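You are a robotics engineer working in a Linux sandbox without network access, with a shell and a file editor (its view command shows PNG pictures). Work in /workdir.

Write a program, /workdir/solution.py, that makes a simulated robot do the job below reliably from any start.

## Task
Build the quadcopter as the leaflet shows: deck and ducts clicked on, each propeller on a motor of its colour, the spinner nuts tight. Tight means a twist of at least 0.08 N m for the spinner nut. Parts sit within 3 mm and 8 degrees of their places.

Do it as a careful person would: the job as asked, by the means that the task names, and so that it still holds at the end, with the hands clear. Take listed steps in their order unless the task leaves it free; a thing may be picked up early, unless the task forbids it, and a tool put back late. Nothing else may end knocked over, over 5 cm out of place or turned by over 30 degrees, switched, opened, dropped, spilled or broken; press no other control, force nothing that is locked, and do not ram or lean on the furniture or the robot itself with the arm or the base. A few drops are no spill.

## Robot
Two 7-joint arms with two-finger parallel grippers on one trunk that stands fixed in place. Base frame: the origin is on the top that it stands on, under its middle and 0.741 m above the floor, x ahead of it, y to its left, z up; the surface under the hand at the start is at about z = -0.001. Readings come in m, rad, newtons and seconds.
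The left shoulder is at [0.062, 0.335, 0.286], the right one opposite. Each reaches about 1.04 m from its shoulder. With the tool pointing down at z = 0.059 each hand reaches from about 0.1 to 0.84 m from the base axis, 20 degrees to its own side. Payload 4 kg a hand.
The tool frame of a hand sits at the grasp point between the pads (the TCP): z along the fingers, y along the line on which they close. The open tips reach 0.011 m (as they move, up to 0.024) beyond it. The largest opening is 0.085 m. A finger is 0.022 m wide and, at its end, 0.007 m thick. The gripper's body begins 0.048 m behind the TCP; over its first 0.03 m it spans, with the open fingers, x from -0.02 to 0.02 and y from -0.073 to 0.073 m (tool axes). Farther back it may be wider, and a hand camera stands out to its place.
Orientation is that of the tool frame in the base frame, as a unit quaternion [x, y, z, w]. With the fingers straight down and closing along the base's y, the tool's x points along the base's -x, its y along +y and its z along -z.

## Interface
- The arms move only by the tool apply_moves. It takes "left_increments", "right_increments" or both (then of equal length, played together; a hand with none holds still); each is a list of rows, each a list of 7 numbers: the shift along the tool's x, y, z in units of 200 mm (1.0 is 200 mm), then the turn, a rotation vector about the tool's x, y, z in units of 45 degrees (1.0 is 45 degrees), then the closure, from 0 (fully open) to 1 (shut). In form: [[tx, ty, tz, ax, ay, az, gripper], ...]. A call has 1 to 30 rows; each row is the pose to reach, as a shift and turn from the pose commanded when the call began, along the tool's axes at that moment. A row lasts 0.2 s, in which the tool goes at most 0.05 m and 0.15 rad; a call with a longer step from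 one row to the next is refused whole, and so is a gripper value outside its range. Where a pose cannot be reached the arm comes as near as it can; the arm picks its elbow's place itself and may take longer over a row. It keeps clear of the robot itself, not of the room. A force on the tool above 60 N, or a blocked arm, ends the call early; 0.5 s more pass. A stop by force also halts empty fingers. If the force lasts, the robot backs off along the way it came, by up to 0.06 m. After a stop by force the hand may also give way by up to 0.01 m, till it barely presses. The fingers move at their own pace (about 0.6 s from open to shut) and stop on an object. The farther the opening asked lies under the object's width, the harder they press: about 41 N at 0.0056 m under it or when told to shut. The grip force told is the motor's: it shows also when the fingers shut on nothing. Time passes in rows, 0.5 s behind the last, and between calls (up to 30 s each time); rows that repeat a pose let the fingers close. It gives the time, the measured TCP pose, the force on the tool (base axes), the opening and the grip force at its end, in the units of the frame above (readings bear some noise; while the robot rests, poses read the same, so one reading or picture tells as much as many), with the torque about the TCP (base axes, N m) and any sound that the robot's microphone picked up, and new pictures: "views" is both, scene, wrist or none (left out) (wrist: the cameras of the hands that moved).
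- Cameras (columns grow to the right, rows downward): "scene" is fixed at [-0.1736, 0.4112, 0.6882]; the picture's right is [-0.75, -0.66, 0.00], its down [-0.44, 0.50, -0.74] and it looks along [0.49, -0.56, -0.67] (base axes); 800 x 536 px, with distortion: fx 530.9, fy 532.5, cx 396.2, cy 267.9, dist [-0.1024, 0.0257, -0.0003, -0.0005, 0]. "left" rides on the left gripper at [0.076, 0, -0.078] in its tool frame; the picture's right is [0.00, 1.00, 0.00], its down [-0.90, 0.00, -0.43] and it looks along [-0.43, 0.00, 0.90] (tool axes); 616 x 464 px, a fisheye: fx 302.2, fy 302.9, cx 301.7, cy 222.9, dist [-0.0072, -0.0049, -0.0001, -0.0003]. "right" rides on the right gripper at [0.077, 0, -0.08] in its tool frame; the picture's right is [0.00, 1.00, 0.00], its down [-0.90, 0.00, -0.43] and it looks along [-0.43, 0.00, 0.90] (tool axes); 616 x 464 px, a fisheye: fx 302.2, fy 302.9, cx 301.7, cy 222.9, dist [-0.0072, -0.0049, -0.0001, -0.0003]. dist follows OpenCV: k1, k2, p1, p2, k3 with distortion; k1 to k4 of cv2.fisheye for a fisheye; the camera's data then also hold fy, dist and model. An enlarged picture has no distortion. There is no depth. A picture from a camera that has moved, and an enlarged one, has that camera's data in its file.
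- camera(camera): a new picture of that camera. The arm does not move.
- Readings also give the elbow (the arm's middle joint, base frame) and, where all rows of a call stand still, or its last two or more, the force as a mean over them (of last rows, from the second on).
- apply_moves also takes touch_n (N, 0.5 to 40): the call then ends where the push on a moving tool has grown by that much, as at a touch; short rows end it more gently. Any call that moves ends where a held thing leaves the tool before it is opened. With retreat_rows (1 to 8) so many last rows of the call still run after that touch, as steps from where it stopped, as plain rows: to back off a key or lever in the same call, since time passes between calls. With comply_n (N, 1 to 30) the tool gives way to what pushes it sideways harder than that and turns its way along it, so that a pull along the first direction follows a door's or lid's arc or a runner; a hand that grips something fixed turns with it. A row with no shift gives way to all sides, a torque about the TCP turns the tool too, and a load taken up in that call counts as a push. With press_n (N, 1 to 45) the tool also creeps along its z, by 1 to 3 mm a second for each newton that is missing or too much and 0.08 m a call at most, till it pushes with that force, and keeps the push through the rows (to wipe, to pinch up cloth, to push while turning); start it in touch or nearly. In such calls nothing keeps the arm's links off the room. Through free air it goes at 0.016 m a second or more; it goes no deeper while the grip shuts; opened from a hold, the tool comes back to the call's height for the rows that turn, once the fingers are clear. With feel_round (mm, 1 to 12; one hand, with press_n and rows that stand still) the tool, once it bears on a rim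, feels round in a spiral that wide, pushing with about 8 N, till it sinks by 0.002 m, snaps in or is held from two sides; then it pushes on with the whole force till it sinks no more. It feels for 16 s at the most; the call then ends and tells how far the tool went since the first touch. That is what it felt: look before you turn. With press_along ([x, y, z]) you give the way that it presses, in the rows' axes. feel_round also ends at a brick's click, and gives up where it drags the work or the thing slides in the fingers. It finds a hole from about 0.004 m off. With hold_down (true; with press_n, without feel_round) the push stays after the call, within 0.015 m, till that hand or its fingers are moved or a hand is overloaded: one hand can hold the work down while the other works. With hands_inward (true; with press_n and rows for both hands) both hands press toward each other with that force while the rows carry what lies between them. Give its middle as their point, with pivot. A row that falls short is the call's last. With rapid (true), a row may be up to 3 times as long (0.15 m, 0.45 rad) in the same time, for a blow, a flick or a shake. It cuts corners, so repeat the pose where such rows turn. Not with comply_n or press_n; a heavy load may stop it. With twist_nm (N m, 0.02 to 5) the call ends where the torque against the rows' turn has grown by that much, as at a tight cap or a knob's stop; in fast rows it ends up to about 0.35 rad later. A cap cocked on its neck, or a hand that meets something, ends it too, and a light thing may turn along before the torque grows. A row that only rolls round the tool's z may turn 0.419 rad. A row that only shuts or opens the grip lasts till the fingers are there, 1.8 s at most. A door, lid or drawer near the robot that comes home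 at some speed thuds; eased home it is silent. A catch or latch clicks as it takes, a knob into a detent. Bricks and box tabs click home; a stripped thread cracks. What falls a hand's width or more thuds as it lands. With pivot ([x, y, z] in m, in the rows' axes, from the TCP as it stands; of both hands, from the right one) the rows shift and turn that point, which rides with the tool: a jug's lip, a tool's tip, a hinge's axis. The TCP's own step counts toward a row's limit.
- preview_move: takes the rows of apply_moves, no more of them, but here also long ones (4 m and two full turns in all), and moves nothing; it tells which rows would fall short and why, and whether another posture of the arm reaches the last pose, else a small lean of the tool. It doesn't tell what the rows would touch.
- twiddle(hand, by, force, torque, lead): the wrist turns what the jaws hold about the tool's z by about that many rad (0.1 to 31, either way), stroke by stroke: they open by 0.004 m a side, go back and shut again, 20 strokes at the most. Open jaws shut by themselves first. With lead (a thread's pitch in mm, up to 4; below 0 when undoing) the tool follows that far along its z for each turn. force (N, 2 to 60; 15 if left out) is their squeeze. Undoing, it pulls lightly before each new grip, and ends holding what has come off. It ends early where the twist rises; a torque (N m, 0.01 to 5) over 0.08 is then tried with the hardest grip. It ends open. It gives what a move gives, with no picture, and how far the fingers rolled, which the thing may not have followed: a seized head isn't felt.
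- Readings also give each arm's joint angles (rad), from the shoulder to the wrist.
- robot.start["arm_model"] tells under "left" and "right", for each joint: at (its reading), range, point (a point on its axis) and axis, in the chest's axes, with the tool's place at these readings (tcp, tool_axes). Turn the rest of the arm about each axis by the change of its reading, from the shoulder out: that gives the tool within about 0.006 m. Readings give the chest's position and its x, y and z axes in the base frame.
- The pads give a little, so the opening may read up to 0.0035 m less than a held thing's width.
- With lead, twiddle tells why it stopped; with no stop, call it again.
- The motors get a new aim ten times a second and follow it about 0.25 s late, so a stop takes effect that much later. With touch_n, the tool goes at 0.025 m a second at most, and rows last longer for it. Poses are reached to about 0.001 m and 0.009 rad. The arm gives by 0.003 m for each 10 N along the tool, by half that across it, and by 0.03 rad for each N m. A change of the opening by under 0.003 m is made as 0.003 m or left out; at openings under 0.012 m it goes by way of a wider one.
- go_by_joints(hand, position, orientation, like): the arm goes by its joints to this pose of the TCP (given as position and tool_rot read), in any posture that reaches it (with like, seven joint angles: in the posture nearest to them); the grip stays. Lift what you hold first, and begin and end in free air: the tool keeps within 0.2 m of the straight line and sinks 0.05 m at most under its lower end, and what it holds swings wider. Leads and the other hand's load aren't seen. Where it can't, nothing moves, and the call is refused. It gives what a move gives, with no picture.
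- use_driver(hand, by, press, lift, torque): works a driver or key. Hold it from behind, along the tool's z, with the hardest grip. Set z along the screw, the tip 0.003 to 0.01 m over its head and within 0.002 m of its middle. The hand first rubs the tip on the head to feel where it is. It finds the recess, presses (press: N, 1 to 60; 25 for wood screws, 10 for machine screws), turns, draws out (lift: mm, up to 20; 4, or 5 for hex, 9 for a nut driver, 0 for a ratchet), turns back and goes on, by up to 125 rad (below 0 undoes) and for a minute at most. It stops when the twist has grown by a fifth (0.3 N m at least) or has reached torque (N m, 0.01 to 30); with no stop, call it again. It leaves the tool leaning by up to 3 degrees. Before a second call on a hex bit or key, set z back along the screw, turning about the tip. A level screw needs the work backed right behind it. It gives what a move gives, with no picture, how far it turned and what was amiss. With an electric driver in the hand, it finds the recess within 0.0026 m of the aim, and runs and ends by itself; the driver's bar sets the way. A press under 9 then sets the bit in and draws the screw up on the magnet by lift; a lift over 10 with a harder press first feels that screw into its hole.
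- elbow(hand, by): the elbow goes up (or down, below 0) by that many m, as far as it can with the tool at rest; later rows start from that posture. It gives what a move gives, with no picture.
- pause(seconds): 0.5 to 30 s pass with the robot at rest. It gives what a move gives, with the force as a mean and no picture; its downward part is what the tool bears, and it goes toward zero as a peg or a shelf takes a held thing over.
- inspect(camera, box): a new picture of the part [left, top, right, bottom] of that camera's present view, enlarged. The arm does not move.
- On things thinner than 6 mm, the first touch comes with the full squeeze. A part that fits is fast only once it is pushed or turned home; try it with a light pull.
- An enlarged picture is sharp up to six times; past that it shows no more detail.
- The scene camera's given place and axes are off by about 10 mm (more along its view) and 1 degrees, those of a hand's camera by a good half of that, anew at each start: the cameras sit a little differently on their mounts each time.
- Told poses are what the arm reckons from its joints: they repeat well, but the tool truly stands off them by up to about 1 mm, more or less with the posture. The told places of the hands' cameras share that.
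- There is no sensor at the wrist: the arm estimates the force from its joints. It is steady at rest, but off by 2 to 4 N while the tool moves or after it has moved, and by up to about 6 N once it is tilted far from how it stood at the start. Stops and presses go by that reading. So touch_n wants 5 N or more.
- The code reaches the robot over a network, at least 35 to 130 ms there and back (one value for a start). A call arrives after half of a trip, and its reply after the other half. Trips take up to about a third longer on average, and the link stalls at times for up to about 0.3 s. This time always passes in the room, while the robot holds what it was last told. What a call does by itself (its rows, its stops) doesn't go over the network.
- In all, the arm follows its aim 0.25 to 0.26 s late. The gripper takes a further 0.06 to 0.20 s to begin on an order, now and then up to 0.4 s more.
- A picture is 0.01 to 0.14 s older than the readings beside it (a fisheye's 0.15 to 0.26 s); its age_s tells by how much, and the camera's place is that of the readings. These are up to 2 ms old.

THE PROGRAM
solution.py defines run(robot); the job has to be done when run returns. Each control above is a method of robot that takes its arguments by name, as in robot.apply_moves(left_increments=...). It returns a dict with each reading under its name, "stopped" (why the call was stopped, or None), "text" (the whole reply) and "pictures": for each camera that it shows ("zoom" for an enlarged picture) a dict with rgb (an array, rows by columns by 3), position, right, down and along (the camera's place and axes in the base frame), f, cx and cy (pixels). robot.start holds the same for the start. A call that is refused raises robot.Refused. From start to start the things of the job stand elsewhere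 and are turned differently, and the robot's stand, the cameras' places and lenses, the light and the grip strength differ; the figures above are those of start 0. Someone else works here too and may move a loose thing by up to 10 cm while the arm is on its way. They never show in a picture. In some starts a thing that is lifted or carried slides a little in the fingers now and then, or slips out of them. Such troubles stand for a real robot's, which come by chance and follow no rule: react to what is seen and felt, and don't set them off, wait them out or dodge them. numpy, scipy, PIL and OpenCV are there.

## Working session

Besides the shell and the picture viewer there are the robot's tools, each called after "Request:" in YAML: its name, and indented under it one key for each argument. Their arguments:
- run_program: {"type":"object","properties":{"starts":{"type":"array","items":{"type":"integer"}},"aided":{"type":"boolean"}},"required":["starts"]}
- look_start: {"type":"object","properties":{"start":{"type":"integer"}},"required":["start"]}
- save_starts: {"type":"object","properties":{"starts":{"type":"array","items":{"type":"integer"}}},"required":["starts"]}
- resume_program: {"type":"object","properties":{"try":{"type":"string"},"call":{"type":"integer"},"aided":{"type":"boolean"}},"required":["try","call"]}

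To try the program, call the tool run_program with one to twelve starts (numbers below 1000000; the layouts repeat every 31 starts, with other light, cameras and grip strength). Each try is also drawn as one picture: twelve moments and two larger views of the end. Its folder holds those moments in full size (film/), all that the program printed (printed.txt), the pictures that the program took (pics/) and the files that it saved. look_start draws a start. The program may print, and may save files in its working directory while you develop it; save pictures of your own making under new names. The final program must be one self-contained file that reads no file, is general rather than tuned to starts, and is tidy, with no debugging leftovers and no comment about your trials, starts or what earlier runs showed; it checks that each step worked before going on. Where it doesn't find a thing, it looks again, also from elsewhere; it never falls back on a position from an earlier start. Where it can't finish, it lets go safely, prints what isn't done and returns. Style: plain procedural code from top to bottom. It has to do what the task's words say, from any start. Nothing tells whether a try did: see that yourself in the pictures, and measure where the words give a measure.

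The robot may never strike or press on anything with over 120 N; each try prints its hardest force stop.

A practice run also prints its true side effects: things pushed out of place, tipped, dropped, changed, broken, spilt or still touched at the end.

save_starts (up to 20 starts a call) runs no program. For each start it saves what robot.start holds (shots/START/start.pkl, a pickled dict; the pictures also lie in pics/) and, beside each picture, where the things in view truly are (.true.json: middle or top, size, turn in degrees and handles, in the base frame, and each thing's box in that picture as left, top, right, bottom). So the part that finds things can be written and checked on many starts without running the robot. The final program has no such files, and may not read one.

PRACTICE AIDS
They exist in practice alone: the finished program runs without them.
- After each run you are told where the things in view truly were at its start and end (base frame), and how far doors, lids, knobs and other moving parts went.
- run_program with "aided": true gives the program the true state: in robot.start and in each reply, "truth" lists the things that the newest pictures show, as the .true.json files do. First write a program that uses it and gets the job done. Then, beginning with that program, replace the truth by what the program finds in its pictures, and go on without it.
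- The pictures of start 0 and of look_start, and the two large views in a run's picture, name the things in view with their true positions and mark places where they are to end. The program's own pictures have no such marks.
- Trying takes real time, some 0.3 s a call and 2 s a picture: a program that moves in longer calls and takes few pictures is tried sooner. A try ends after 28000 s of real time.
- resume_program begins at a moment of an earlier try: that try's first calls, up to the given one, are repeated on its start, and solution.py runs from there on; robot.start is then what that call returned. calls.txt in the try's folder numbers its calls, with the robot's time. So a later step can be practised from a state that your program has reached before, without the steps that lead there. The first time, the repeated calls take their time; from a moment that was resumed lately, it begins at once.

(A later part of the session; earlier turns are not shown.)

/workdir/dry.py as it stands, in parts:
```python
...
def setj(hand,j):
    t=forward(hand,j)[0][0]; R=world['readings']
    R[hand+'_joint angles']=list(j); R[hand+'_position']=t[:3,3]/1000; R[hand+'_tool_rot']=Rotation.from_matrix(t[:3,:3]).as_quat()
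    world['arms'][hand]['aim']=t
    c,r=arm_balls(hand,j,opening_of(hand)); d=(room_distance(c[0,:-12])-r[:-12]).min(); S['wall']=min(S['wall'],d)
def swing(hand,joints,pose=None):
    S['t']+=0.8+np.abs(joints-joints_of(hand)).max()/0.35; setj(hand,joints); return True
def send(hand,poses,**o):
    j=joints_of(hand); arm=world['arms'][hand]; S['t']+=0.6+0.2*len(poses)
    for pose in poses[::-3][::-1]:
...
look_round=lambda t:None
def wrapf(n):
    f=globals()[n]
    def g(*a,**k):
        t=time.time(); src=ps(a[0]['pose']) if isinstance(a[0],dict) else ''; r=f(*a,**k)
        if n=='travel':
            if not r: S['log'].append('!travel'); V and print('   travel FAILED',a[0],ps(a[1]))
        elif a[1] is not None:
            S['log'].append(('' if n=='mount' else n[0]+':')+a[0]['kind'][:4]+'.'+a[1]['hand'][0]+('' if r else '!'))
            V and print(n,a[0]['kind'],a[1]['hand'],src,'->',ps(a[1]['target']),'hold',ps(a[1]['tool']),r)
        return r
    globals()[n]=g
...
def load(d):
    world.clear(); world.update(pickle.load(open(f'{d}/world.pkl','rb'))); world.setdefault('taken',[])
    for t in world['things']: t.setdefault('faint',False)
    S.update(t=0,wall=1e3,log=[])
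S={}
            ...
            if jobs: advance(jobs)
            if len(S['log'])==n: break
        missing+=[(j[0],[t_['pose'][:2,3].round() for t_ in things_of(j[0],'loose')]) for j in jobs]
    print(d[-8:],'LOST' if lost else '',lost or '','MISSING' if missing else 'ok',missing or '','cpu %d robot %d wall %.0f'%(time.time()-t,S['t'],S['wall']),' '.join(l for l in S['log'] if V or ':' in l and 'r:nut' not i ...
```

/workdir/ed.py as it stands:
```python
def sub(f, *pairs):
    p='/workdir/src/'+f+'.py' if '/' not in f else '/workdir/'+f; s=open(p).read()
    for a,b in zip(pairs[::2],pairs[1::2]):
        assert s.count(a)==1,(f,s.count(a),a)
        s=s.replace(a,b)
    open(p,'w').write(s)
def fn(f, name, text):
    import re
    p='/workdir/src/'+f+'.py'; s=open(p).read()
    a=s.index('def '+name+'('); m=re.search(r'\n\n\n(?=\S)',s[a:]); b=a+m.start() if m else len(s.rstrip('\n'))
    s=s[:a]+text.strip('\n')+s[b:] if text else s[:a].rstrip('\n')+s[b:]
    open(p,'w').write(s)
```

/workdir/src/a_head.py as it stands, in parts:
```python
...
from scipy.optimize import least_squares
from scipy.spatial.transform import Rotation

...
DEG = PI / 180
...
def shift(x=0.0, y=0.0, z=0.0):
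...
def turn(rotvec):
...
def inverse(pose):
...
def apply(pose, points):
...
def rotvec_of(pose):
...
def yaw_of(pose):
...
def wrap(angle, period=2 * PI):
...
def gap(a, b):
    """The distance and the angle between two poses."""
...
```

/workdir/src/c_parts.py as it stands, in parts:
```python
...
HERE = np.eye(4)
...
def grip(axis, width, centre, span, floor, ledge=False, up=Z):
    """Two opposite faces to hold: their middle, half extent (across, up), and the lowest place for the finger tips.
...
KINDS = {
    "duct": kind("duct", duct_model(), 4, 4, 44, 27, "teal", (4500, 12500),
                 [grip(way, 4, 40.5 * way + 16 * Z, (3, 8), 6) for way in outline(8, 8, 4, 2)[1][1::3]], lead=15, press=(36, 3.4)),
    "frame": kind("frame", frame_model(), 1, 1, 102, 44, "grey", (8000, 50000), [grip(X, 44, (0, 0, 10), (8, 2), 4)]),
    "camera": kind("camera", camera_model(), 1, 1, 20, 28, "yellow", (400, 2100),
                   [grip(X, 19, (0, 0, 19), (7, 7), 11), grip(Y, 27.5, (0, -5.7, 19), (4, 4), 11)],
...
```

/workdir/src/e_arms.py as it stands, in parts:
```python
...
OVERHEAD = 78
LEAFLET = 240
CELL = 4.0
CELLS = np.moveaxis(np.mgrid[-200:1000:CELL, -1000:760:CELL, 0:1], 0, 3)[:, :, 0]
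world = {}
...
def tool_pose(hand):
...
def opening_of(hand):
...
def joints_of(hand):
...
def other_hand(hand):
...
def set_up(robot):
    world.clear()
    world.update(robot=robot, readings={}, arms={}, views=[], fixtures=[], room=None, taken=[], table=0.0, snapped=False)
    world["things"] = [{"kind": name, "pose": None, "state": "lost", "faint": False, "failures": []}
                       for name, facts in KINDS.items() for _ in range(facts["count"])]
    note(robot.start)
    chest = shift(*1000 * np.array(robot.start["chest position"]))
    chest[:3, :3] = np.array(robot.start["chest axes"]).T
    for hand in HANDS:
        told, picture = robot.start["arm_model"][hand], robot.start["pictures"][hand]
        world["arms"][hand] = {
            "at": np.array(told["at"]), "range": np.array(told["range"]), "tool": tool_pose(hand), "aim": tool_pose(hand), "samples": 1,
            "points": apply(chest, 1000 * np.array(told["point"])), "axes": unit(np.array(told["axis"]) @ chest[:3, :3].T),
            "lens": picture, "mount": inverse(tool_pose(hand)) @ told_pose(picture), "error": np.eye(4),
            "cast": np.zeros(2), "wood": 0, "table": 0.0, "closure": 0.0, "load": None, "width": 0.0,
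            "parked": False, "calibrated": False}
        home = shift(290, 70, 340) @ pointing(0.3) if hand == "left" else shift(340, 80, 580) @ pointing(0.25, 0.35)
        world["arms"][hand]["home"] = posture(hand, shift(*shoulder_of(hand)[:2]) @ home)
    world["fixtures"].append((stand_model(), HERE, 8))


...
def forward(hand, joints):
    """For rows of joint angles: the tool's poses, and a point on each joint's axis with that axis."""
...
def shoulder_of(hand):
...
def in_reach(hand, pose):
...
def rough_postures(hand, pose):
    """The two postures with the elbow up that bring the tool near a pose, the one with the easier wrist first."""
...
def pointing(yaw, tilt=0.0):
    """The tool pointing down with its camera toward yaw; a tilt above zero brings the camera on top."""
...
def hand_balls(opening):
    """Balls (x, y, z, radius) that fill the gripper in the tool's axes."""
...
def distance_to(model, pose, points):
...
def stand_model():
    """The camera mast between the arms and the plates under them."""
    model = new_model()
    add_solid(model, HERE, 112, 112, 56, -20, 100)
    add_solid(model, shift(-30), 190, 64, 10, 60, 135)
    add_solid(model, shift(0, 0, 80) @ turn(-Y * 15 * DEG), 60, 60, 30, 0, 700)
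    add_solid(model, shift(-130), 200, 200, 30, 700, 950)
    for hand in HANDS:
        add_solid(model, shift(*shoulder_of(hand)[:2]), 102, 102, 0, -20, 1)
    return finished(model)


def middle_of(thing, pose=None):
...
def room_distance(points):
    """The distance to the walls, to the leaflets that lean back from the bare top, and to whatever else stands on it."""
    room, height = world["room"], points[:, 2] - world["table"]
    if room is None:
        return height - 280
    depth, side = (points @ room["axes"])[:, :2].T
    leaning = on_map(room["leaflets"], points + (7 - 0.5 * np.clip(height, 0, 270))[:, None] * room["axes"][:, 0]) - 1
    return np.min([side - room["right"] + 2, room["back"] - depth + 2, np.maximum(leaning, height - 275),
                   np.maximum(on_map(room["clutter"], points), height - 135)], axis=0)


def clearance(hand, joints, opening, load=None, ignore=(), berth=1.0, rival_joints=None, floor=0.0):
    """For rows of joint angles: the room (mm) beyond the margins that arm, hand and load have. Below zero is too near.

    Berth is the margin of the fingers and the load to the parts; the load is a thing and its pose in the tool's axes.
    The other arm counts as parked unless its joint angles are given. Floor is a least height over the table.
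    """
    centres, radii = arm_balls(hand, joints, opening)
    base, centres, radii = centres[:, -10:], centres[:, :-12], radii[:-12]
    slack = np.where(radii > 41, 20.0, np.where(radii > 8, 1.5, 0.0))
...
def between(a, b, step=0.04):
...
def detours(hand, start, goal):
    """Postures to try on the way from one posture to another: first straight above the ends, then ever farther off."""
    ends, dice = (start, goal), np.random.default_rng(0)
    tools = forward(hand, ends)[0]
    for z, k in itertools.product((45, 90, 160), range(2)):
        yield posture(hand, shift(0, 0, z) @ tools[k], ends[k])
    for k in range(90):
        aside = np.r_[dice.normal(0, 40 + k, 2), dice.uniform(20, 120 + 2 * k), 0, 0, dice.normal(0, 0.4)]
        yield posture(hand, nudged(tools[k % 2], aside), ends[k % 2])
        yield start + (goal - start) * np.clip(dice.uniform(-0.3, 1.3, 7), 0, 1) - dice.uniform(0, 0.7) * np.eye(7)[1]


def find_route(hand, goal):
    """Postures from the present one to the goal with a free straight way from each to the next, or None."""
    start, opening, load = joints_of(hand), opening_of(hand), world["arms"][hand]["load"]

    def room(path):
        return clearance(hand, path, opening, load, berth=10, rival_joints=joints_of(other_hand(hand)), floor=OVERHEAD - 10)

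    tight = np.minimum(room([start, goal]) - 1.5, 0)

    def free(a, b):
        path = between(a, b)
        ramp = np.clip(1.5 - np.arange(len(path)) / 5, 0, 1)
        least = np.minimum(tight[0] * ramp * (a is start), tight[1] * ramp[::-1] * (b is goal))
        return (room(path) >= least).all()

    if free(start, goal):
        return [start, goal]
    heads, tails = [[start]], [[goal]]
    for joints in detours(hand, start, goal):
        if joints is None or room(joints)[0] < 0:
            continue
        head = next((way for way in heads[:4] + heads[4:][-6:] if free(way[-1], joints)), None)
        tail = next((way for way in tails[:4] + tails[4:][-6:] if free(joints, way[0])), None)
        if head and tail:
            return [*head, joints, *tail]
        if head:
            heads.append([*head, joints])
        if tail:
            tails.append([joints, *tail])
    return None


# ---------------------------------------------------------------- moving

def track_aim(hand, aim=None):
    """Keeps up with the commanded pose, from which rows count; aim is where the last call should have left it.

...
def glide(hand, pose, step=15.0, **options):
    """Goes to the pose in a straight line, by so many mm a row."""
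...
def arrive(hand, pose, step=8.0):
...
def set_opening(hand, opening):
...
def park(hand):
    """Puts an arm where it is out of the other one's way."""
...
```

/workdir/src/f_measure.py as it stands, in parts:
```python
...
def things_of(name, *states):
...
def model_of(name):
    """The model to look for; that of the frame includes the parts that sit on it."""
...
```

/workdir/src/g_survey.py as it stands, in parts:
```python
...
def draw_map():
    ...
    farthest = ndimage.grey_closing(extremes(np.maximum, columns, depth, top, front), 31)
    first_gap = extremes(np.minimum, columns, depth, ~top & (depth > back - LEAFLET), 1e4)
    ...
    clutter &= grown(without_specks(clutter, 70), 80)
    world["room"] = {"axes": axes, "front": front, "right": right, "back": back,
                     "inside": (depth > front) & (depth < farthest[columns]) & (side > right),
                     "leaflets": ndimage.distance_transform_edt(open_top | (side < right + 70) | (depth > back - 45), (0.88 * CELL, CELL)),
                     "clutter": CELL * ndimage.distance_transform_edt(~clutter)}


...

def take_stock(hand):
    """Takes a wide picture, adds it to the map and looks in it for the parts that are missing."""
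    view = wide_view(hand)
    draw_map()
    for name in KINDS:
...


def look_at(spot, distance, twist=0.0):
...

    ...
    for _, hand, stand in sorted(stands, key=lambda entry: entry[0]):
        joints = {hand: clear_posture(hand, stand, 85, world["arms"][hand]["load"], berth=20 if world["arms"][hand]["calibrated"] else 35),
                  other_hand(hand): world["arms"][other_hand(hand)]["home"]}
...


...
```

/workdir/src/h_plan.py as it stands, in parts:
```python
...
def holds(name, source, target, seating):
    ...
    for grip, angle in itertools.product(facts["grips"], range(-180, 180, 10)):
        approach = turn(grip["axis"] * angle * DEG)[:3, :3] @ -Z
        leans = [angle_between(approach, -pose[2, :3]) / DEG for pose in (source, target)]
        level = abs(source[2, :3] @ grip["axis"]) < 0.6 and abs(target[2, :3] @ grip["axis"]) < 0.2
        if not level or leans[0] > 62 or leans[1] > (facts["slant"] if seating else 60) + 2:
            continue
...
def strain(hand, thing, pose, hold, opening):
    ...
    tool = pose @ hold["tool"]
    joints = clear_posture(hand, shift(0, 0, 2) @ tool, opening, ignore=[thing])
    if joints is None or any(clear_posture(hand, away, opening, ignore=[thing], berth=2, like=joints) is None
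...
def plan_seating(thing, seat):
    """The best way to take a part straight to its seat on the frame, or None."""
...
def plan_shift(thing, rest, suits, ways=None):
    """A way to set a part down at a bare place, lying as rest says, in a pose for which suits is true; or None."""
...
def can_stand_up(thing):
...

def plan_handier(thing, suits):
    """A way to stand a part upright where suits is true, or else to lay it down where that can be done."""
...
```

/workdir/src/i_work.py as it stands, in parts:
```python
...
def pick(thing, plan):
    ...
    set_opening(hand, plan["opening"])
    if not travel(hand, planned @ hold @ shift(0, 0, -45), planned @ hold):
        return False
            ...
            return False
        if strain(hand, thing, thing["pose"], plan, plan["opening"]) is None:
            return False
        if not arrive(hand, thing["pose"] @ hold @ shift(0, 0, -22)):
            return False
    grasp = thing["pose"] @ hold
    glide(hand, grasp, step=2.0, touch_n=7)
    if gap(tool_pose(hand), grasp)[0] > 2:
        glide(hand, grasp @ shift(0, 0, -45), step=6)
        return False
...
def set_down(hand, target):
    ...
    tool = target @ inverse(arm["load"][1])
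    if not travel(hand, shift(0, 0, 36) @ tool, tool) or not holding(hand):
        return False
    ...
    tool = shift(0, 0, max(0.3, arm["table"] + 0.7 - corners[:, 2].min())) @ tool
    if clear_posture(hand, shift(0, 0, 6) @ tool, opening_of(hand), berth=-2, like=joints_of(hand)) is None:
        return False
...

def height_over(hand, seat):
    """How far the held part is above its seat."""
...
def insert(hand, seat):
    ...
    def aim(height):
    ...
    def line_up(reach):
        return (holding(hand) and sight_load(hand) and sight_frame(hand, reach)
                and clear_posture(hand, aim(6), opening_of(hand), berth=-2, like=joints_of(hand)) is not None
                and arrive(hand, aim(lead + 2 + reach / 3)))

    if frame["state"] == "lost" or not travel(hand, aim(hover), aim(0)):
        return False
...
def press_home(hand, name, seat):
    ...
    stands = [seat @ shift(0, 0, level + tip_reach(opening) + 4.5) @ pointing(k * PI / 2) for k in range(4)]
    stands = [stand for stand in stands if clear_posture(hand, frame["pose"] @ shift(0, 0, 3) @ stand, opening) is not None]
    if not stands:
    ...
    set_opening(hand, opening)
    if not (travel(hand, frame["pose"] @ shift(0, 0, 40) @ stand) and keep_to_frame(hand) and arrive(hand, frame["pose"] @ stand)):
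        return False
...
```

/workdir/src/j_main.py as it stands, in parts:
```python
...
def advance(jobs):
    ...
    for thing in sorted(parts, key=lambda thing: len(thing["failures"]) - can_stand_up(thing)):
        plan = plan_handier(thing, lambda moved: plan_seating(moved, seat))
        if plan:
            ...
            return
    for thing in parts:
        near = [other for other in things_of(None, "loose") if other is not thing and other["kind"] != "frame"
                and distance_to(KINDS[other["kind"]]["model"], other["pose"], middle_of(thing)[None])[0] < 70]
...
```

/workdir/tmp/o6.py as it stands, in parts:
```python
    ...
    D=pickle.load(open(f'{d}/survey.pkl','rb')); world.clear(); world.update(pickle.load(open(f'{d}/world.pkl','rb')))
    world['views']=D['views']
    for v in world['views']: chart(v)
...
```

View /workdir/tmp/m.png

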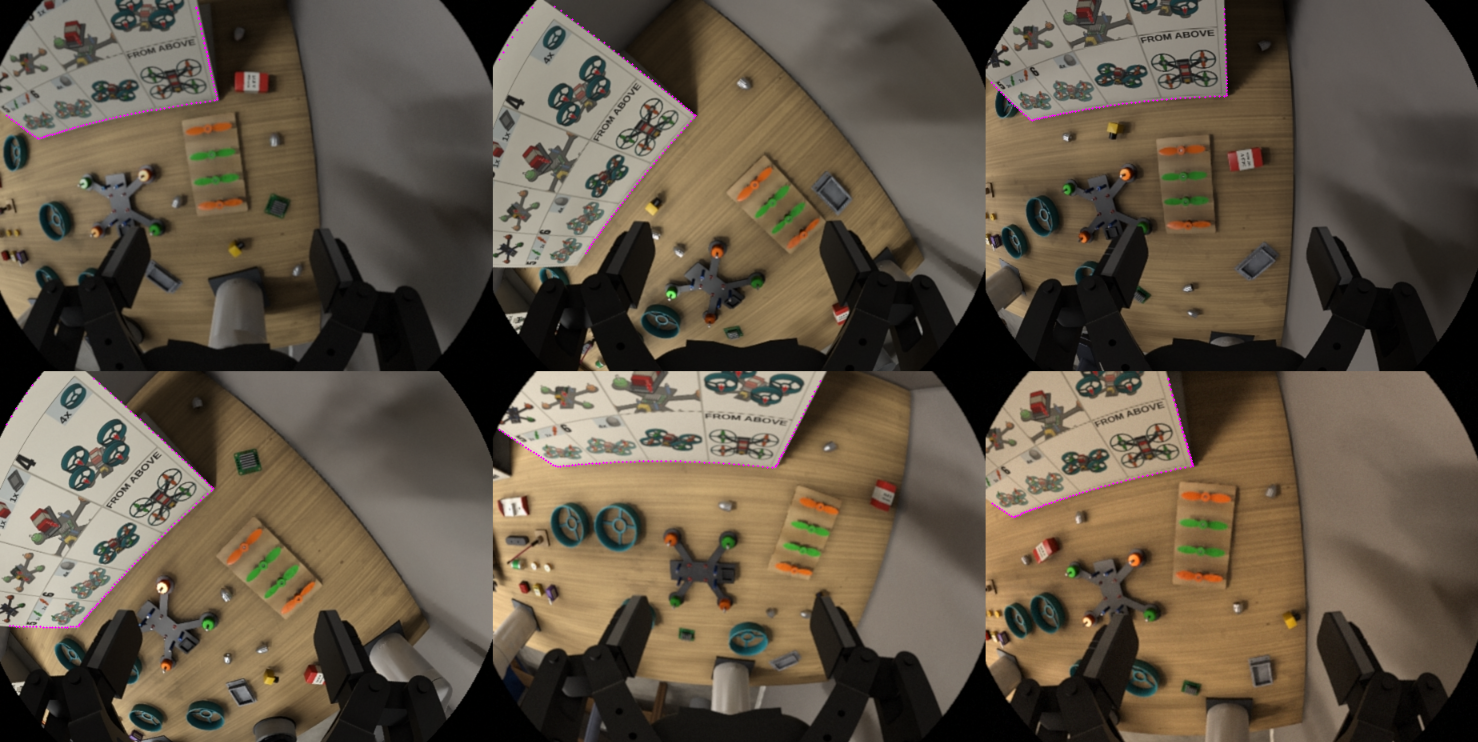

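```bash
cd /workdir && cp -r src src_bak5 && python3 - <<'E'
exec(open('ed.py').read())
fn('e_arms','posture','''
def posture(hand, pose, like=None, swivel=0.0):
    """Joint angles that put the tool at the pose, or None: like some given ones, or else with the elbow up and swivelled."""
    if not in_reach(hand, pose):
        return None
    limits = world["arms"][hand]["range"] + np.outer([0.15, 0.05, 1.5, 0.04, 0.4, 0.06, 0.15], [1, -1])
    firmness = np.array([0, 0, 1, 0, 0.08, 0, 0])
    for joints in rough_postures(hand, pose) if like is None else [like]:
        if (np.abs(np.clip(joints, *limits.T) - joints) > 0.3 + abs(swivel)).any():
            continue
        wish = swivel * np.eye(7)[2] if like is None else like
        for _ in range(20):
            tool, points, axes = (value[0] for value in forward(hand, joints))
            error = np.r_[(pose[:3, 3] - tool[:3, 3]) / 300, rotvec_of(pose @ inverse(tool))]
            jacobian = np.hstack([np.cross(axes, tool[:3, 3] - points) / 300, axes]).T
            step = np.linalg.solve(jacobian.T @ jacobian + 2e-4 * np.diag(firmness + 0.1),
                                   jacobian.T @ error + 2e-4 * firmness * (wish - joints))
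            joints = joints + step * min(1, 0.5 / (np.abs(step).max() + 1e-9))
            if np.abs(step).max() < 0.004:
                break
        joints = wrap(joints) if like is None else joints
        if (np.clip(joints, *limits.T) == joints).all() and np.linalg.norm(error) < 0.01:
            return joints
    return None
''')
fn('e_arms','arm_balls','''
def balls_on_tool(tools, opening, load=None):
    """For rows of tool poses: the centres of the balls that fill the gripper and outline its load, and their radii.

    The load is a thing and its pose in the tool's axes.
    """
    balls, tools = hand_balls(opening), np.asarray(tools)
    if load:
        rim = apply(load[1], model_of(load[0]["kind"])["edges"][::5, :3])
        balls = np.vstack([balls, np.c_[rim, np.zeros(len(rim))]])
    return np.einsum("nij,kj->nki", tools[:, :3, :3], balls[:, :3]) + tools[:, None, :3, 3], balls[:, 3]


def balls_on_links(hand, joints):
    """For rows of joint angles: the centres of the balls that fill the arm, and their radii; the last twelve are its base."""
    _, points, axes = forward(hand, joints)
    centres, radii = [], []
    for joint, radius in ((5, 42), (3, 50), (1, 50)):
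        centres += [points[:, [joint]] + side * 22 * axes[:, [joint]] for side in (-1, 1)]
        radii += [radius] * 2
        if joint > 1:
            centres += [points[:, [joint]] * (1 - t) + points[:, [joint - 2]] * t for t in np.arange(1, 7) / 7]
            radii += [radius] * 6
    centres += [np.tile([*shoulder_of(hand)[:2], z], (len(points), 1, 1)) for z in range(240, 0, -30)]
    return np.concatenate(centres, 1), np.array(radii + [49] * 8)


def arm_balls(hand, joints, opening):
    """The balls of the gripper and the arm together."""
    parts = balls_on_tool(forward(hand, joints)[0], opening), balls_on_links(hand, joints)
    return tuple(np.hstack(values) for values in zip(*parts))
''')
fn('e_arms','clearance','''
def room_round(hand, points, sizes, ignore, berth, rival_joints, floor):
    """The room (mm) that balls of a hand or its arm have beyond the berth. Below zero is too near.

    The other arm counts as parked unless its joint angles are given. Floor is a least height over the table.
    """
    room = np.minimum(points[:, 2] - world["arms"][hand]["table"] - floor + 2, room_distance(points)) - berth
    for model, pose, margin in world["fixtures"]:
        room = np.minimum(room, distance_to(model, pose, points) - max(margin, min(berth, 8)))
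    for thing in things_of(None, "loose") + things_of(None, "seated") * all(skipped["kind"] != "frame" for skipped in ignore):
        if not any(thing is skipped for skipped in ignore):
            near = np.linalg.norm(points - middle_of(thing), axis=1) < KINDS[thing["kind"]]["radius"] + sizes + berth + 30
            if near.any():
                room[near] = np.minimum(room[near], distance_to(KINDS[thing["kind"]]["model"], thing["pose"], points[near]) - berth)
    rival = other_hand(hand)
    theirs, radii = arm_balls(rival, world["arms"][rival]["home"] if rival_joints is None else rival_joints, opening_of(rival))
    apart = cdist(points, theirs[0, radii > 8]) - radii[radii > 8]
    return np.minimum(room, apart.min(1) - 30) - sizes


def hand_room(hand, tools, opening, load=None, ignore=(), berth=1.0, rival_joints=None, floor=0.0):
    """For rows of tool poses: the room that the gripper and its load have."""
    centres, radii = balls_on_tool(tools, opening, load)
    points, sizes = centres.reshape(-1, 3), np.tile(radii + 1.5 * (radii > 8), len(centres))
    offsets = points - shoulder_of(hand)
    base = np.minimum(np.hypot(np.hypot(*offsets.T[:2]), np.maximum(offsets[:, 2], 0)) - 52, np.linalg.norm(offsets, axis=1) - 80)
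    room = room_round(hand, points, sizes, [*ignore, *(load or ())[:1]], berth, rival_joints, floor)
    return np.minimum(room, base - sizes - berth).reshape(len(centres), -1).min(1)


def arm_room(hand, joints, berth=1.0, rival_joints=None):
    """For rows of joint angles: the room that the arm's links have; they keep farther off than the hand."""
    centres, radii = balls_on_links(hand, joints)
    sizes = np.tile(radii[:-12] + 20, len(centres))
    return room_round(hand, centres[:, :-12].reshape(-1, 3), sizes, (), berth, rival_joints, 0).reshape(len(centres), -1).min(1)


def free_posture(hand, poses, berth=1.0):
    """Joint angles for the first of some nearby poses, from which the arm's links stay clear in all of them; or None."""
    for swivel in (0, 0.4, -0.4, 0.8, -0.8, 1.2, -1.2) if all(in_reach(hand, pose) for pose in poses) else ():
        first = posture(hand, poses[0], swivel=swivel)
        if first is not None and arm_room(hand, first, berth)[0] >= 0:
            others = [posture(hand, pose, first) for pose in poses[1:]]
            if all(joints is not None and arm_room(hand, joints, berth)[0] >= 0 for joints in others):
                return first
    return None
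''')
fn('e_arms','clear_posture','''
def clear_posture(hand, poses, opening, load=None, ignore=(), berth=1.0):
    """Like free_posture, but the hand has to be clear too."""
    if all(in_reach(hand, pose) for pose in poses) and hand_room(hand, poses, opening, load, ignore, berth).min() >= 0:
        return free_posture(hand, poses, berth)
    return None


def can_glide(hand, pose, ignore=()):
    """Whether hand and arm stay clear if they go on from where they are to a nearby pose."""
    joints = posture(hand, pose, joints_of(hand))
    return (joints is not None and arm_room(hand, joints)[0] > -10
            and hand_room(hand, [pose], opening_of(hand), ignore=ignore)[0] > -2)
''')
sub('e_arms','''        return clearance(hand, path, opening, load, berth=10, rival_joints=joints_of(other_hand(hand)), floor=OVERHEAD - 10)
''','''        rival = joints_of(other_hand(hand))
        return np.c_[hand_room(hand, forward(hand, path)[0], opening, load, (), 10, rival, OVERHEAD - 10),
                     hand_room(hand, forward(hand, path)[0], opening, load, (), 10, rival), arm_room(hand, path, 10, rival)]
''')
fn('e_arms','find_route','''
def find_route(hand, goal):
    """Postures from the present one to the goal with a free straight way from each to the next, or None.

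    The way stays high and gives everything a wide berth, except near an end that is itself low or tight.
    """
    start, rival, opening, load = joints_of(hand), joints_of(other_hand(hand)), opening_of(hand), world["arms"][hand]["load"]

    def room(path):
        tools = forward(hand, path)[0]
        height = balls_on_tool(tools, opening, load)[0][..., 2].min(1) - world["table"] - OVERHEAD
        return np.c_[hand_room(hand, tools, opening, load, (), 10, rival), arm_room(hand, path, 10, rival), height]

    tight, ends = np.minimum(room([start, goal]) - [1.5, 3, 3], 0), forward(hand, [start, goal])[0][:, :3, 3]

    def free(a, b):
        path = between(a, b)
        distances = cdist(forward(hand, path)[0][:, :3, 3], ends)[..., None]
        return (room(path) >= (tight * np.clip(2 - distances / [150, 150, 30], 0, 1)).min(1)).all()

    if free(start, goal):
        return [start, goal]
    heads, tails = [[start]], [[goal]]
    for joints in detours(hand, start, goal):
        if joints is None or not free(joints, joints):
            continue
        head = next((way for way in heads[:4] + heads[4:][-6:] if free(way[-1], joints)), None)
        tail = next((way for way in tails[:4] + tails[4:][-6:] if free(joints, way[0])), None)
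        if head and tail:
            return [*head, joints, *tail]
        if head:
            heads.append([*head, joints])
        if tail:
            tails.append([joints, *tail])
    return None
''')
fn('e_arms','travel','''
def travel(hand, pose, *onward):
    """Takes the tool to a pose in free air, ready to glide onward, along a way that keeps clear of everything known."""
    world["arms"][hand]["parked"] = False
    ready = free_posture(hand, [*onward, pose])
    goal = None if ready is None else posture(hand, pose, ready)
    route = None if goal is None else find_route(hand, goal)
    return route is not None and all(swing(hand, joints) for joints in route[1:-1]) and swing(hand, goal, pose)
''')
sub('e_arms','points + (7 - 0.5 * np.clip','points + (10 - 0.57 * np.clip','102, 102, 0, -20, 1)','92, 92, 0, -20, -4)','taken=[], ','taken=[], slot=None, ',
'''        yield posture(hand, shift(0, 0, z) @ tools[k], ends[k])
''','''        yield posture(hand, shift(0, 0, z) @ tools[k], ends[k])
    for z, k in itertools.product((60, 130), range(2)):
        yield posture(hand, tools[k] @ shift(0, 0, -z), ends[k])
        yield posture(hand, shift(0, 0, 60) @ shift(*-z * (world["room"]["axes"][:, 0] if world["room"] else X)) @ tools[k], ends[k])
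''','first straight above the ends, then','first above and behind the ends, then')
sub('a_head','from scipy.spatial.transform','from scipy.spatial.distance import cdist\nfrom scipy.spatial.transform')
sub('f_measure','clear_posture(hand, stand, 85','clear_posture(hand, [stand], 85')
sub('g_survey','clear_posture(hand, stand, 85','clear_posture(hand, [stand], 85',
'''    world["room"] = {''','''    leaflets = ~open_top & (side > right + 70) & (depth < back - 45)
    if world["slot"] is not None:
        leaflets = (leaflets | ndimage.shift(leaflets, SLIDE / CELL * axes[:2, 1], order=0)) & (side > world["slot"])
    world["room"] = {''','''open_top | (side < right + 70) | (depth > back - 45), (0.88 * CELL, CELL))''','''~leaflets, (0.87 * CELL, CELL))''')
sub('e_arms','LEAFLET = 240\n','LEAFLET = 240\nSLIDE = 42\n')
fn('h_plan','strain','''
def stations(grasp):
    """The poses that a hand passes at a grasp: just short of it, drawn back from it, and lifted."""
    return [shift(0, 0, 2) @ grasp, grasp @ shift(0, 0, -45), shift(0, 0, 45) @ grasp]


def strain(hand, thing, pose, hold, opening):
    """How awkward it is to have the open hand round a part at a pose, and to come there; None if it cannot be done."""
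    joints = clear_posture(hand, stations(pose @ hold["tool"]), opening, ignore=[thing])
    if joints is None:
        return None
    return np.abs(joints) @ [0, 0, 2, 0, 0.5, 0, 0.3] + 1.5 * max(0.0, abs(joints[3] - 1.6) - 0.6) + 5 * max(0.0, 0.4 - abs(joints[5]))
''')
sub('h_plan','leans[0] > 62','leans[0] > 72','(facts["slant"] if seating else 60)','(facts["slant"] if seating else 70)')
sub('i_work','planned @ hold @ shift(0, 0, -45), planned @ hold)','planned @ hold @ shift(0, 0, -45), *stations(planned @ hold))',
'''        if strain(hand, thing, thing["pose"], plan, plan["opening"]) is None:
            return False
        if not arrive(hand, thing["pose"] @ hold @ shift(0, 0, -22)):
            return False
    grasp = thing["pose"] @ hold
''','''        grasp = thing["pose"] @ hold
        if not (can_glide(hand, stations(grasp)[0], [thing]) and arrive(hand, grasp @ shift(0, 0, -22))):
            return False
''','shift(0, 0, 36) @ tool, tool)','shift(0, 0, 36) @ tool, *stations(tool))',
'''    if clear_posture(hand, shift(0, 0, 6) @ tool, opening_of(hand), berth=-2, like=joints_of(hand)) is None:''','''    if not can_glide(hand, shift(0, 0, 6) @ tool):''',
'''                and clear_posture(hand, aim(6), opening_of(hand), berth=-2, like=joints_of(hand)) is not None
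                and arrive''','''                and can_glide(hand, aim(6)) and arrive''','aim(hover), aim(0))','aim(hover), *stations(aim(0)))',
'clear_posture(hand, frame["pose"] @ shift(0, 0, 3) @ stand, opening)','clear_posture(hand, stations(frame["pose"] @ stand), opening)',
'travel(hand, frame["pose"] @ shift(0, 0, 40) @ stand) and keep','travel(hand, shift(0, 0, 40) @ frame["pose"] @ stand, frame["pose"] @ stand)\n            and keep')
sub('i_work','''def height_over(''','''def slide_leaflet():
    """Pushes the leaflet a little way from the wall with the shut fingers, to make room for a hand beside it."""
    hand, axes = "right", world["room"]["axes"]
    depth, side = (CELLS[world["room"]["leaflets"] == 0] @ axes)[:, :2].T
    edge = np.sort(side)[10]
    corner = shift(*axes @ [np.sort(depth[side < edge + 40])[5], edge, world["table"]]) @ turn(Z * yaw_of(axes))
    for tilt, yaw in itertools.product((60, 40), (0, -20, 20)):
        start, end = (corner @ shift(70, aside, 136) @ pointing(yaw * DEG, tilt * DEG) @ shift(0, 0, -7) for aside in (-24, SLIDE - 13.5))
        poses = [start @ shift(0, 0, -40), start, end @ shift(0, 0, -40)]
        if clear_posture(hand, poses, 0) is not None and park(other_hand(hand)):
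            set_opening(hand, 0)
            if travel(hand, *poses, end) and arrive(hand, start, 4):
                glide(hand, end, step=2, touch_n=8)
                world["slot"] = edge + SLIDE - gap(tool_pose(hand), end)[0] - 2
                glide(hand, shift(*-8 * axes[:, 1]) @ tool_pose(hand))
                glide(hand, tool_pose(hand) @ shift(0, 0, -40), step=8)
                take_stock(hand)
                return True
    return False


def height_over(''')
sub('j_main','''    for thing in parts:
        near =''','''    depths = [middle_of(thing) @ world["room"]["axes"][:, 0] for thing in parts]
    if world["slot"] is None and max(depths, default=0) > world["room"]["back"] - LEAFLET - 20 and slide_leaflet():
        return
    for thing in parts:
        near =''')
sub('./dry.py',"world.setdefault('taken',[])","world.setdefault('taken',[]); world['slot']=None; S['dir']=d",
"def wrapf(n):","""def take_stock(hand):
    S['log'].append('s:SLIDE'); R=world['room']; L=R['leaflets']==0; side=CELLS@R['axes'][:,1]
    R['leaflets']=ndimage.distance_transform_edt(~((L|ndimage.shift(L,SLIDE/CELL*R['axes'][:2,1],order=0))&(side>world['slot'])),(0.87*CELL,CELL))
def wrapf(n):""","missing+=[(j[0],[t_['pose'][:2,3].round() for t_ in things_of(j[0],'loose')]) for j in jobs]","missing+=[(j,[t_['pose'][:2,3].round().tolist() for t_ in things_of(j,'loose')]) for j in {j[0] for j in jobs}]")
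sub('tmp/o6.py',"world['views']=D['views']","world['views']=D['views']; world['slot']=None")
E
python3 tmp/o6.py $(cat worlds.txt)
cat > dryall.sh <<'E'
export OMP_NUM_THREADS=1 OPENBLAS_NUM_THREADS=1; cd /workdir; cat worlds.txt | xargs -P2 -n1 timeout 400 python3 dry.py 2>&1
E
time bash dryall.sh
```

```text
7_start0   ok  cpu 17 robot 1452 wall 7 r:deck.r nut moves 4
7_start1   MISSING [('nut', [[78.0, -452.0]])] cpu 26 robot 1290 wall -10 r:boar.l nut moves 5
7_start3   ok  cpu 24 robot 1522 wall -7 r:fram.r r:deck.l s:SLIDE nut moves 5
0_start4   ok  cpu 27 robot 1591 wall -4 r:fram.r r:came.r r:duct.l nut moves 6
7_start2   MISSING [('nut', [[562.0, -360.0], [481.0, -64.0], [477.0, 2.0]])] cpu 131 robot 1483 wall 12 r:deck.l nut moves 36
0_start6   ok  cpu 23 robot 1531 wall 3 r:fram.l r:deck.r r:batt.l nut moves 4
7_start5   MISSING [('deck', [[63.0, -476.0]]), ('nut', [[63.0, -403.0]])] cpu 181 robot 1332 wall 3 r:fram.l r:came.l !travel r:nut.r! !travel r:nut.r! !travel r:nut.r! !travel r:nut.r! !travel r:nut.r! !travel r:nut.r! !travel r:nut.r! !travel r:nut.r! !travel r:nut.r! !travel r:nut.r! !travel r:nut.r! !travel r:nut.r! !travel r:nut.r! !travel r:nut.r! !travel r:nut.r! r:duct.l !travel r:nut.l! !travel r:nut.l! !travel r:nut.l! !travel r:nut.r! !travel r:nut.r! !travel r:nut.r! !travel r:nut.r! !travel r:nut.r! !travel r:nut.r! !travel r:nut.r! !travel r:nut.r! !travel r:nut.r! !travel r:nut.r! !travel r:nut.r! !travel r:nut.r! !travel r:nut.r! !travel r:nut.r! !travel r:nut.r! !travel r:nut.r! !travel r:nut.r! !travel r:nut.r! !travel r:nut.r! !travel r:nut.r! !travel r:nut.r! !travel r:nut.r! !travel r:nut.r! !travel r:nut.r! !travel r:nut.r! !travel r:nut.r! !travel r:nut.r! nut moves 50
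0_start8   ok  cpu 22 robot 1468 wall -7 s:SLIDE nut moves 5
7_start7   MISSING [('nut', [[457.0, -841.0], [93.0, -677.0], [146.0, -727.0]])] cpu 132 robot 1687 wall 6 r:duct.l r:duct.l r:duct.l r:fram.r r:boar.r r:deck.r nut moves 35
0_start9   MISSING [('deck', [[126.0, -464.0]])] cpu 28 robot 1519 wall 5 r:batt.r r:batt.l nut moves 6
_start10   ok  cpu 24 robot 1534 wall -4 r:deck.r nut moves 7
_start11   MISSING [('nut', [[523.0, -680.0]])] cpu 27 robot 1432 wall -7 r:fram.l r:boar.r r:deck.r duct.l! s:SLIDE nut moves 6
_start15   ok  cpu 28 robot 1492 wall 3  nut moves 7
_start12   MISSING [('duct', [[286.0, -325.0], [281.0, 31.0], [54.0, -181.0], [180.0, 98.0]]), ('green', [[400.0, -505.0]]), ('orange', [[181.0, -401.0]]), ('nut', [[225.0, -488.0], [499.0, 56.0], [395.0, 55.0], [386.0, -606.0]])] cpu 140 robot 2049 wall 3 r:batt.r r:fram.r r:came.r duct.r! duct.r! duct.r! duct.r! duct.r! duct.r! duct.r! duct.r! duct.r! duct.r! duct.r! duct.r! duct.r! duct.r! duct.r! duct.r! duct.r! duct.r! duct.r! duct.r! duct.r! duct.r! duct.r! duct.r! duct.r! duct.r! duct.r! duct.r! duct.r! duct.r! duct.r! duct.r! duct.r! duct.r! duct.r! r:duct.r r:gree.r nut moves 38
_start17   ok  cpu 34 robot 1650 wall -7 r:fram.r r:came.r r:deck.r !travel r:nut.r! s:SLIDE nut moves 8
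_start16   MISSING [('board', [[306.0, -5.0]]), ('camera', [[109.0, -493.0]])] cpu 147 robot 1502 wall -1 r:fram.l !travel r:came.r! !travel r:came.r! !travel r:came.r! !travel r:came.r! !travel r:came.r! !travel r:came.r! !travel r:came.r! !travel r:came.r! !travel r:came.r! !travel r:came.r! !travel r:came.r! !travel r:came.r! !travel r:came.r! !travel r:came.r! !travel r:came.r! !travel r:came.r! !travel r:came.r! !travel r:came.r! !travel r:came.r! !travel r:came.r! !travel r:came.r! r:deck.r nut moves 6
Still running in the background as job /tmp/bash_jobs.1000/b306549639d8 (pid 5133).
```

```bash
cd /workdir && sleep 15; tail -2 /tmp/bash_jobs.1000/b306549639d8/stdout | cut -c1-300; python3 - <<'E'
exec(open('ed.py').read())
sub('./dry.py',"d=(room_distance(c[0,:-12])-r[:-12]).min(); S['wall']=min(S['wall'],d)","""d=(room_distance(c[0,:-12])-r[:-12])
    import inspect; st=[f.function for f in inspect.stack(0)]
    if 'slide_leaflet' not in st:
        S['wall']=min(S['wall'],d.min())
        if d.min()<0: print('   WALL %.0f'%d.min(),r[d.argmin()],c[0,d.argmin()].round(),[(f.function,f.lineno) for f in inspect.stack(0)[2:5]])""",
"            if len(S['log'])==n: break","            if len(S['log'])==n or sum('!' in l for l in S['log'][-8:])==8: break")
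sub('j_main','''        plan = plan_handier(thing, lambda moved: plan_seating(moved, seat))''','''        plan = plan_handier(thing, lambda moved: plan_seating(moved, seat), not can_stand_up(thing))''')
fn('h_plan','plan_handier','''
def plan_handier(thing, suits, or_lying=True):
    """A way to stand a part upright where suits is true, or else to lay it down where it can be stood up."""
    plan = plan_shift(thing, HERE, suits)
    for rest in KINDS[thing["kind"]]["rests"]:
        if plan is None and or_lying and abs(rest[2, 2]) < 0.5:
            plan = plan_shift(thing, rest, can_stand_up)
    return plan
''')
E
export OMP_NUM_THREADS=1; (python3 dry.py runs/017_start2 -v | tail -12 | cut -c1-220; python3 dry.py runs/017_start1 runs/020_start4) > tmp/o1.txt & python3 dry.py runs/020_start12 -v | cut -c1-220 | head -12;  wait; cat tmp/o1.txt
```

```text
_start18   MISSING [('nut', [[697.0, -320.0]])] cpu 96 robot 1206 wall 3 !travel r:nut.r! !travel r:nut.r! !travel r:nut.r! !travel r:nut.r! !travel r:nut.r! !travel r:nut.r! !travel r:nut.r! !travel r:nut.r! !travel r:nut.r! !travel r:nut.r! !travel r:nut.r! !travel r:nut.r! !travel r:nut.r! !trave
_start19   MISSING [('nut', [[421.0, -16.0]])] cpu 138 robot 1838 wall -7 r:deck.r s:SLIDE nut moves 32
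relocate battery right [ 258.57 -237.23   -9.35] yaw 8.8 tilt 0.0 -> [460.    50.    -9.35] yaw -171.2 tilt 0.0 hold [ 0.    3.39 28.29] yaw -90.0 tilt 160.0 True
relocate nut right [ 295.75 -336.46   -1.16] yaw 175.1 tilt 90.0 -> [394.68  54.55  -1.2 ] yaw -154.8 tilt 90.0 hold [-19.51  -0.     2.51] yaw 0.0 tilt 80.0 True
relocate frame right [ 398.99 -225.46   -8.99] yaw -98.5 tilt 0.2 -> [ 340.   -260.     -9.35] yaw -166.0 tilt 0.0 hold [ 0.   -0.   23.49] yaw 90.0 tilt 180.0 True
relocate camera right [ 152.54 -258.42   -9.36] yaw 64.8 tilt 0.0 -> [145.   -40.    -9.35] yaw 64.8 tilt 0.0 hold [ 6.07 -5.7  29.5 ] yaw 0.0 tilt 150.0 True
mount camera right [145.   -40.    -9.05] yaw 64.8 tilt 0.0 -> [  0.  -51.3  12.3] yaw 0.0 tilt 0.0 hold [ 0.   -5.7  35.14] yaw 180.0 tilt 180.0 True
mount board right [ 159.78 -135.64   -9.39] yaw 93.1 tilt 0.0 -> [ 0.   4.  16.2] yaw 180.0 tilt 0.0 hold [ 2.65  0.   31.1 ] yaw 0.0 tilt 170.0 True
mount deck right [ 309.19 -538.23   -9.57] yaw 129.8 tilt 0.0 -> [ 0.   4.  38.1] yaw 0.0 tilt 0.0 hold [ 0. -0. 27.] yaw -90.0 tilt 180.0 True
mount battery right [460.    50.    -9.05] yaw -171.2 tilt 0.0 -> [ 0.   4.  43.1] yaw 180.0 tilt 0.0 hold [ 0.   -0.   38.54] yaw 90.0 tilt 180.0 True
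relocate nut right [ 234.18 -289.75   -1.16] yaw 94.5 tilt 90.0 -> [479.48  44.72  -1.2 ] yaw -114.8 tilt 90.0 hold [-19.14   7.95   4.45] yaw 35.4 tilt 75.4 True
mount duct right [404.54 -60.17  -9.39] yaw 73.0 tilt 0.1 -> [68. 50. 12.] yaw -90.0 tilt 0.0 hold [-28.64 -28.64  30.65] yaw -45.0 tilt 180.0 False
mount duct right [ 286.14 -324.99    2.95] yaw 104.0 tilt 0.0 -> [68. 50. 12.] yaw -90.0 tilt 0.0 hold [-28.64 -28.64  30.65] yaw -45.0 tilt 180.0 False
mount duct right [ 286.14 -324.99    2.95] yaw 104.0 tilt 0.0 -> [68. 50. 12.] yaw -90.0 tilt 0.0 hold [-28.64 -28.64  30.65] yaw -45.0 tilt 180.0 False
Still running in the background as job /tmp/bash_jobs.1000/bea45bdffe2c (pid 5197).
```

```bash
cd /workdir && kill -- -$(cat /tmp/bash_jobs.1000/bea45bdffe2c/pid); cat tmp/o1.txt
```

```text
mount orange left [ 296.92 -266.72    9.98] yaw 91.8 tilt 0.0 -> [68.  50.  27.6] yaw 90.0 tilt 0.0 hold [ 0.    0.   26.03] yaw 180.0 tilt 180.0 True
mount green left [ 338.54 -264.57    9.97] yaw 91.8 tilt 0.0 -> [-68.   50.   27.6] yaw 90.0 tilt 0.0 hold [ 0.    0.   26.03] yaw 180.0 tilt 180.0 True
mount orange left [ 422.69 -262.02   10.01] yaw 91.9 tilt 0.0 -> [-68.  -50.   27.6] yaw -90.0 tilt 0.0 hold [ 0.    0.   26.03] yaw 180.0 tilt 180.0 True
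mount green left [ 380.55 -263.29    9.99] yaw 91.9 tilt 0.0 -> [ 68.  -50.   27.6] yaw -90.0 tilt 0.0 hold [ 0.    0.   26.03] yaw 180.0 tilt 180.0 True
mount nut left [ 505.   -115.     -4.95] yaw -44.3 tilt 0.0 -> [68. 50. 36.] yaw -120.0 tilt 0.0 hold [ 0.    0.   27.88] yaw 0.0 tilt 180.0 True
relocate nut right [ 562.35 -359.72    2.04] yaw -170.7 tilt 90.0 -> [453.42 116.61   2.1 ] yaw -141.9 tilt 90.0 hold [-19.37  -6.15  11.15] yaw -90.0 tilt 93.8 True
relocate nut right [451.38 118.51   2.95] yaw -36.9 tilt 88.1 -> [445.   110.    -6.05] yaw -6.9 tilt 0.0 hold [-20.18  -0.    21.54] yaw 0.0 tilt 120.0 True
mount nut right [445.   110.    -5.09] yaw -6.9 tilt 0.0 -> [-68.  50.  36.] yaw -90.0 tilt 0.0 hold [ 0.    0.   27.88] yaw 60.0 tilt 180.0 True
relocate nut right [477.46   1.82   2.01] yaw -18.7 tilt 90.0 -> [436.93 102.98   2.1 ] yaw 41.0 tilt 90.0 hold [-20.28  -0.     6.  ] yaw 0.0 tilt 90.0 True
relocate nut left [436.93 102.98   2.33] yaw -59.8 tilt 90.0 -> [430.   170.    -6.05] yaw 30.2 tilt 0.0 hold [-20.18  -0.    21.54] yaw 0.0 tilt 120.0 True
mount nut left [430.   170.    -4.95] yaw 30.2 tilt 0.0 -> [-68. -50.  36.] yaw 90.0 tilt 0.0 hold [ 0.   -0.   27.88] yaw -60.0 tilt 180.0 True
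7_start2   MISSING [('nut', [[465.0, -71.0]])] cpu 37 robot 1295 wall 12 came.l boar.l r:deck.l deck.l batt.l r:nut.l duct.l duct.l duct.l duct.l oran.l gree.l oran.l gree.l nut.l r:nut.r r:nut.r nut.r s:SLIDE r:nut.r r:
   WALL -9 8.5 [ 507. -423.  127.] [('travel', 991), ('g', 38), ('pick', 1733)]
   WALL -10 8.5 [ 520. -423.  109.] [('glide', 956), ('arrive', 960), ('pick', 1740)]
   WALL -10 8.5 [ 520. -423.  109.] [('glide', 956), ('arrive', 960), ('pick', 1740)]
   WALL -10 8.5 [ 533. -424.   91.] [('glide', 956), ('pick', 1742), ('relocate', 1917)]
   WALL -10 8.5 [ 533. -427.   84.] [('set_opening', 966), ('pick', 1746), ('relocate', 1917)]
   WALL -10 8.5 [ 533. -426.  100.] [('glide', 956), ('pick', 1752), ('relocate', 1917)]
   WALL -10 8.5 [ 533. -426.  131.] [('glide', 956), ('pick', 1753), ('relocate', 1917)]
7_start1   MISSING [('nut', [[78.0, -452.0]])] cpu 31 robot 1290 wall -10 r:boar.l nut moves 5
   WALL -4 8.5 [ 568. -731.  105.] [('glide', 956), ('pick', 1742), ('relocate', 1917)]
   WALL -3 8.5 [ 570. -730.   98.] [('set_opening', 966), ('pick', 1746), ('relocate', 1917)]
   WALL -3 8.5 [ 569. -731.  114.] [('glide', 956), ('pick', 1752), ('relocate', 1917)]
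   WALL -3 8.5 [ 569. -731.  145.] [('glide', 956), ('pick', 1753), ('relocate', 1917)]
   WALL -3 8.5 [ 569. -731.  190.] [('<genexpr>', 991), ('travel', 991), ('g', 38)]
   WALL -3 8.5 [ 569. -731.  235.] [('<genexpr>', 991), ('travel', 991), ('g', 38)]
   WALL -3 8.5 [ 569. -731.  305.] [('<genexpr>', 991), ('travel', 991), ('g', 38)]
0_start4   ok  cpu 32 robot 1591 wall -4 r:fram.r r:came.r r:duct.l nut moves 6
bash: kill: (-5197) - No such process
```

```bash
cd /workdir && python3 - <<'E'
exec(open('ed.py').read())
sub('./dry.py',"import inspect; st=[f.function for f in inspect.stack(0)]","""st=[]; f=sys._getframe()
    while f: st.append(f.f_code.co_name); f=f.f_back""","[(f.function,f.lineno) for f in inspect.stack(0)[2:5]]","st[2:6]",
"        missing+=[(j,","        if jobs: pickle.dump((world,jobs),open('tmp/stuck_%s_%s.pkl'%(d.split('start')[-1],jobs[0][0]),'wb'))\n        missing+=[(j,")
sub('h_plan','angle * DEG)[:3, :3] @ -Z','angle * DEG)[:3, :3] @ -grip["up"]')
E
export OMP_NUM_THREADS=1; echo runs/017_start{1,2,5,7} runs/020_start{9,11,16,18} runs/019_start19 | timeout 560 xargs -P2 -n1 timeout 200 python3 dry.py 2>&1 | cut -c1-250
```

```text
7_start2   MISSING [('nut', [[465.0, -71.0]])] cpu 41 robot 1293 wall 4 r:deck.l s:SLIDE nut moves 5
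7_start1   ok  cpu 46 robot 1608 wall 4 r:boar.l !travel r:nut.r! s:SLIDE nut moves 7
7_start5   MISSING [('deck', [[63.0, -476.0]]), ('nut', [[63.0, -403.0]])] cpu 45 robot 1293 wall 3 r:fram.l r:came.l r:duct.l nut moves 5
7_start7   MISSING [('nut', [[93.0, -677.0]])] cpu 67 robot 1555 wall 6 r:duct.l r:duct.l r:duct.l r:fram.r r:boar.r r:deck.r s:SLIDE nut moves 6
0_start9   MISSING [('deck', [[126.0, -464.0]]), ('nut', [[323.0, -44.0]])] cpu 34 robot 1279 wall 5 r:batt.r r:batt.l s:SLIDE nut moves 4
_start11   ok  cpu 44 robot 1691 wall 1 r:fram.l r:boar.r r:deck.r duct.l! s:SLIDE nut moves 8
_start18   ok  cpu 31 robot 1456 wall 3 s:SLIDE nut moves 6
_start16   MISSING [('camera', [[109.0, -493.0]]), ('board', [[306.0, -5.0]])] cpu 69 robot 1488 wall 3 r:fram.l !travel r:came.r! !travel r:came.r! !travel r:came.r! !travel r:came.r! r:deck.r nut moves 6
_start19   MISSING [('nut', [[421.0, -16.0], [460.0, -92.0]])] cpu 31 robot 1035 wall 6 r:deck.r s:SLIDE nut moves 3
```

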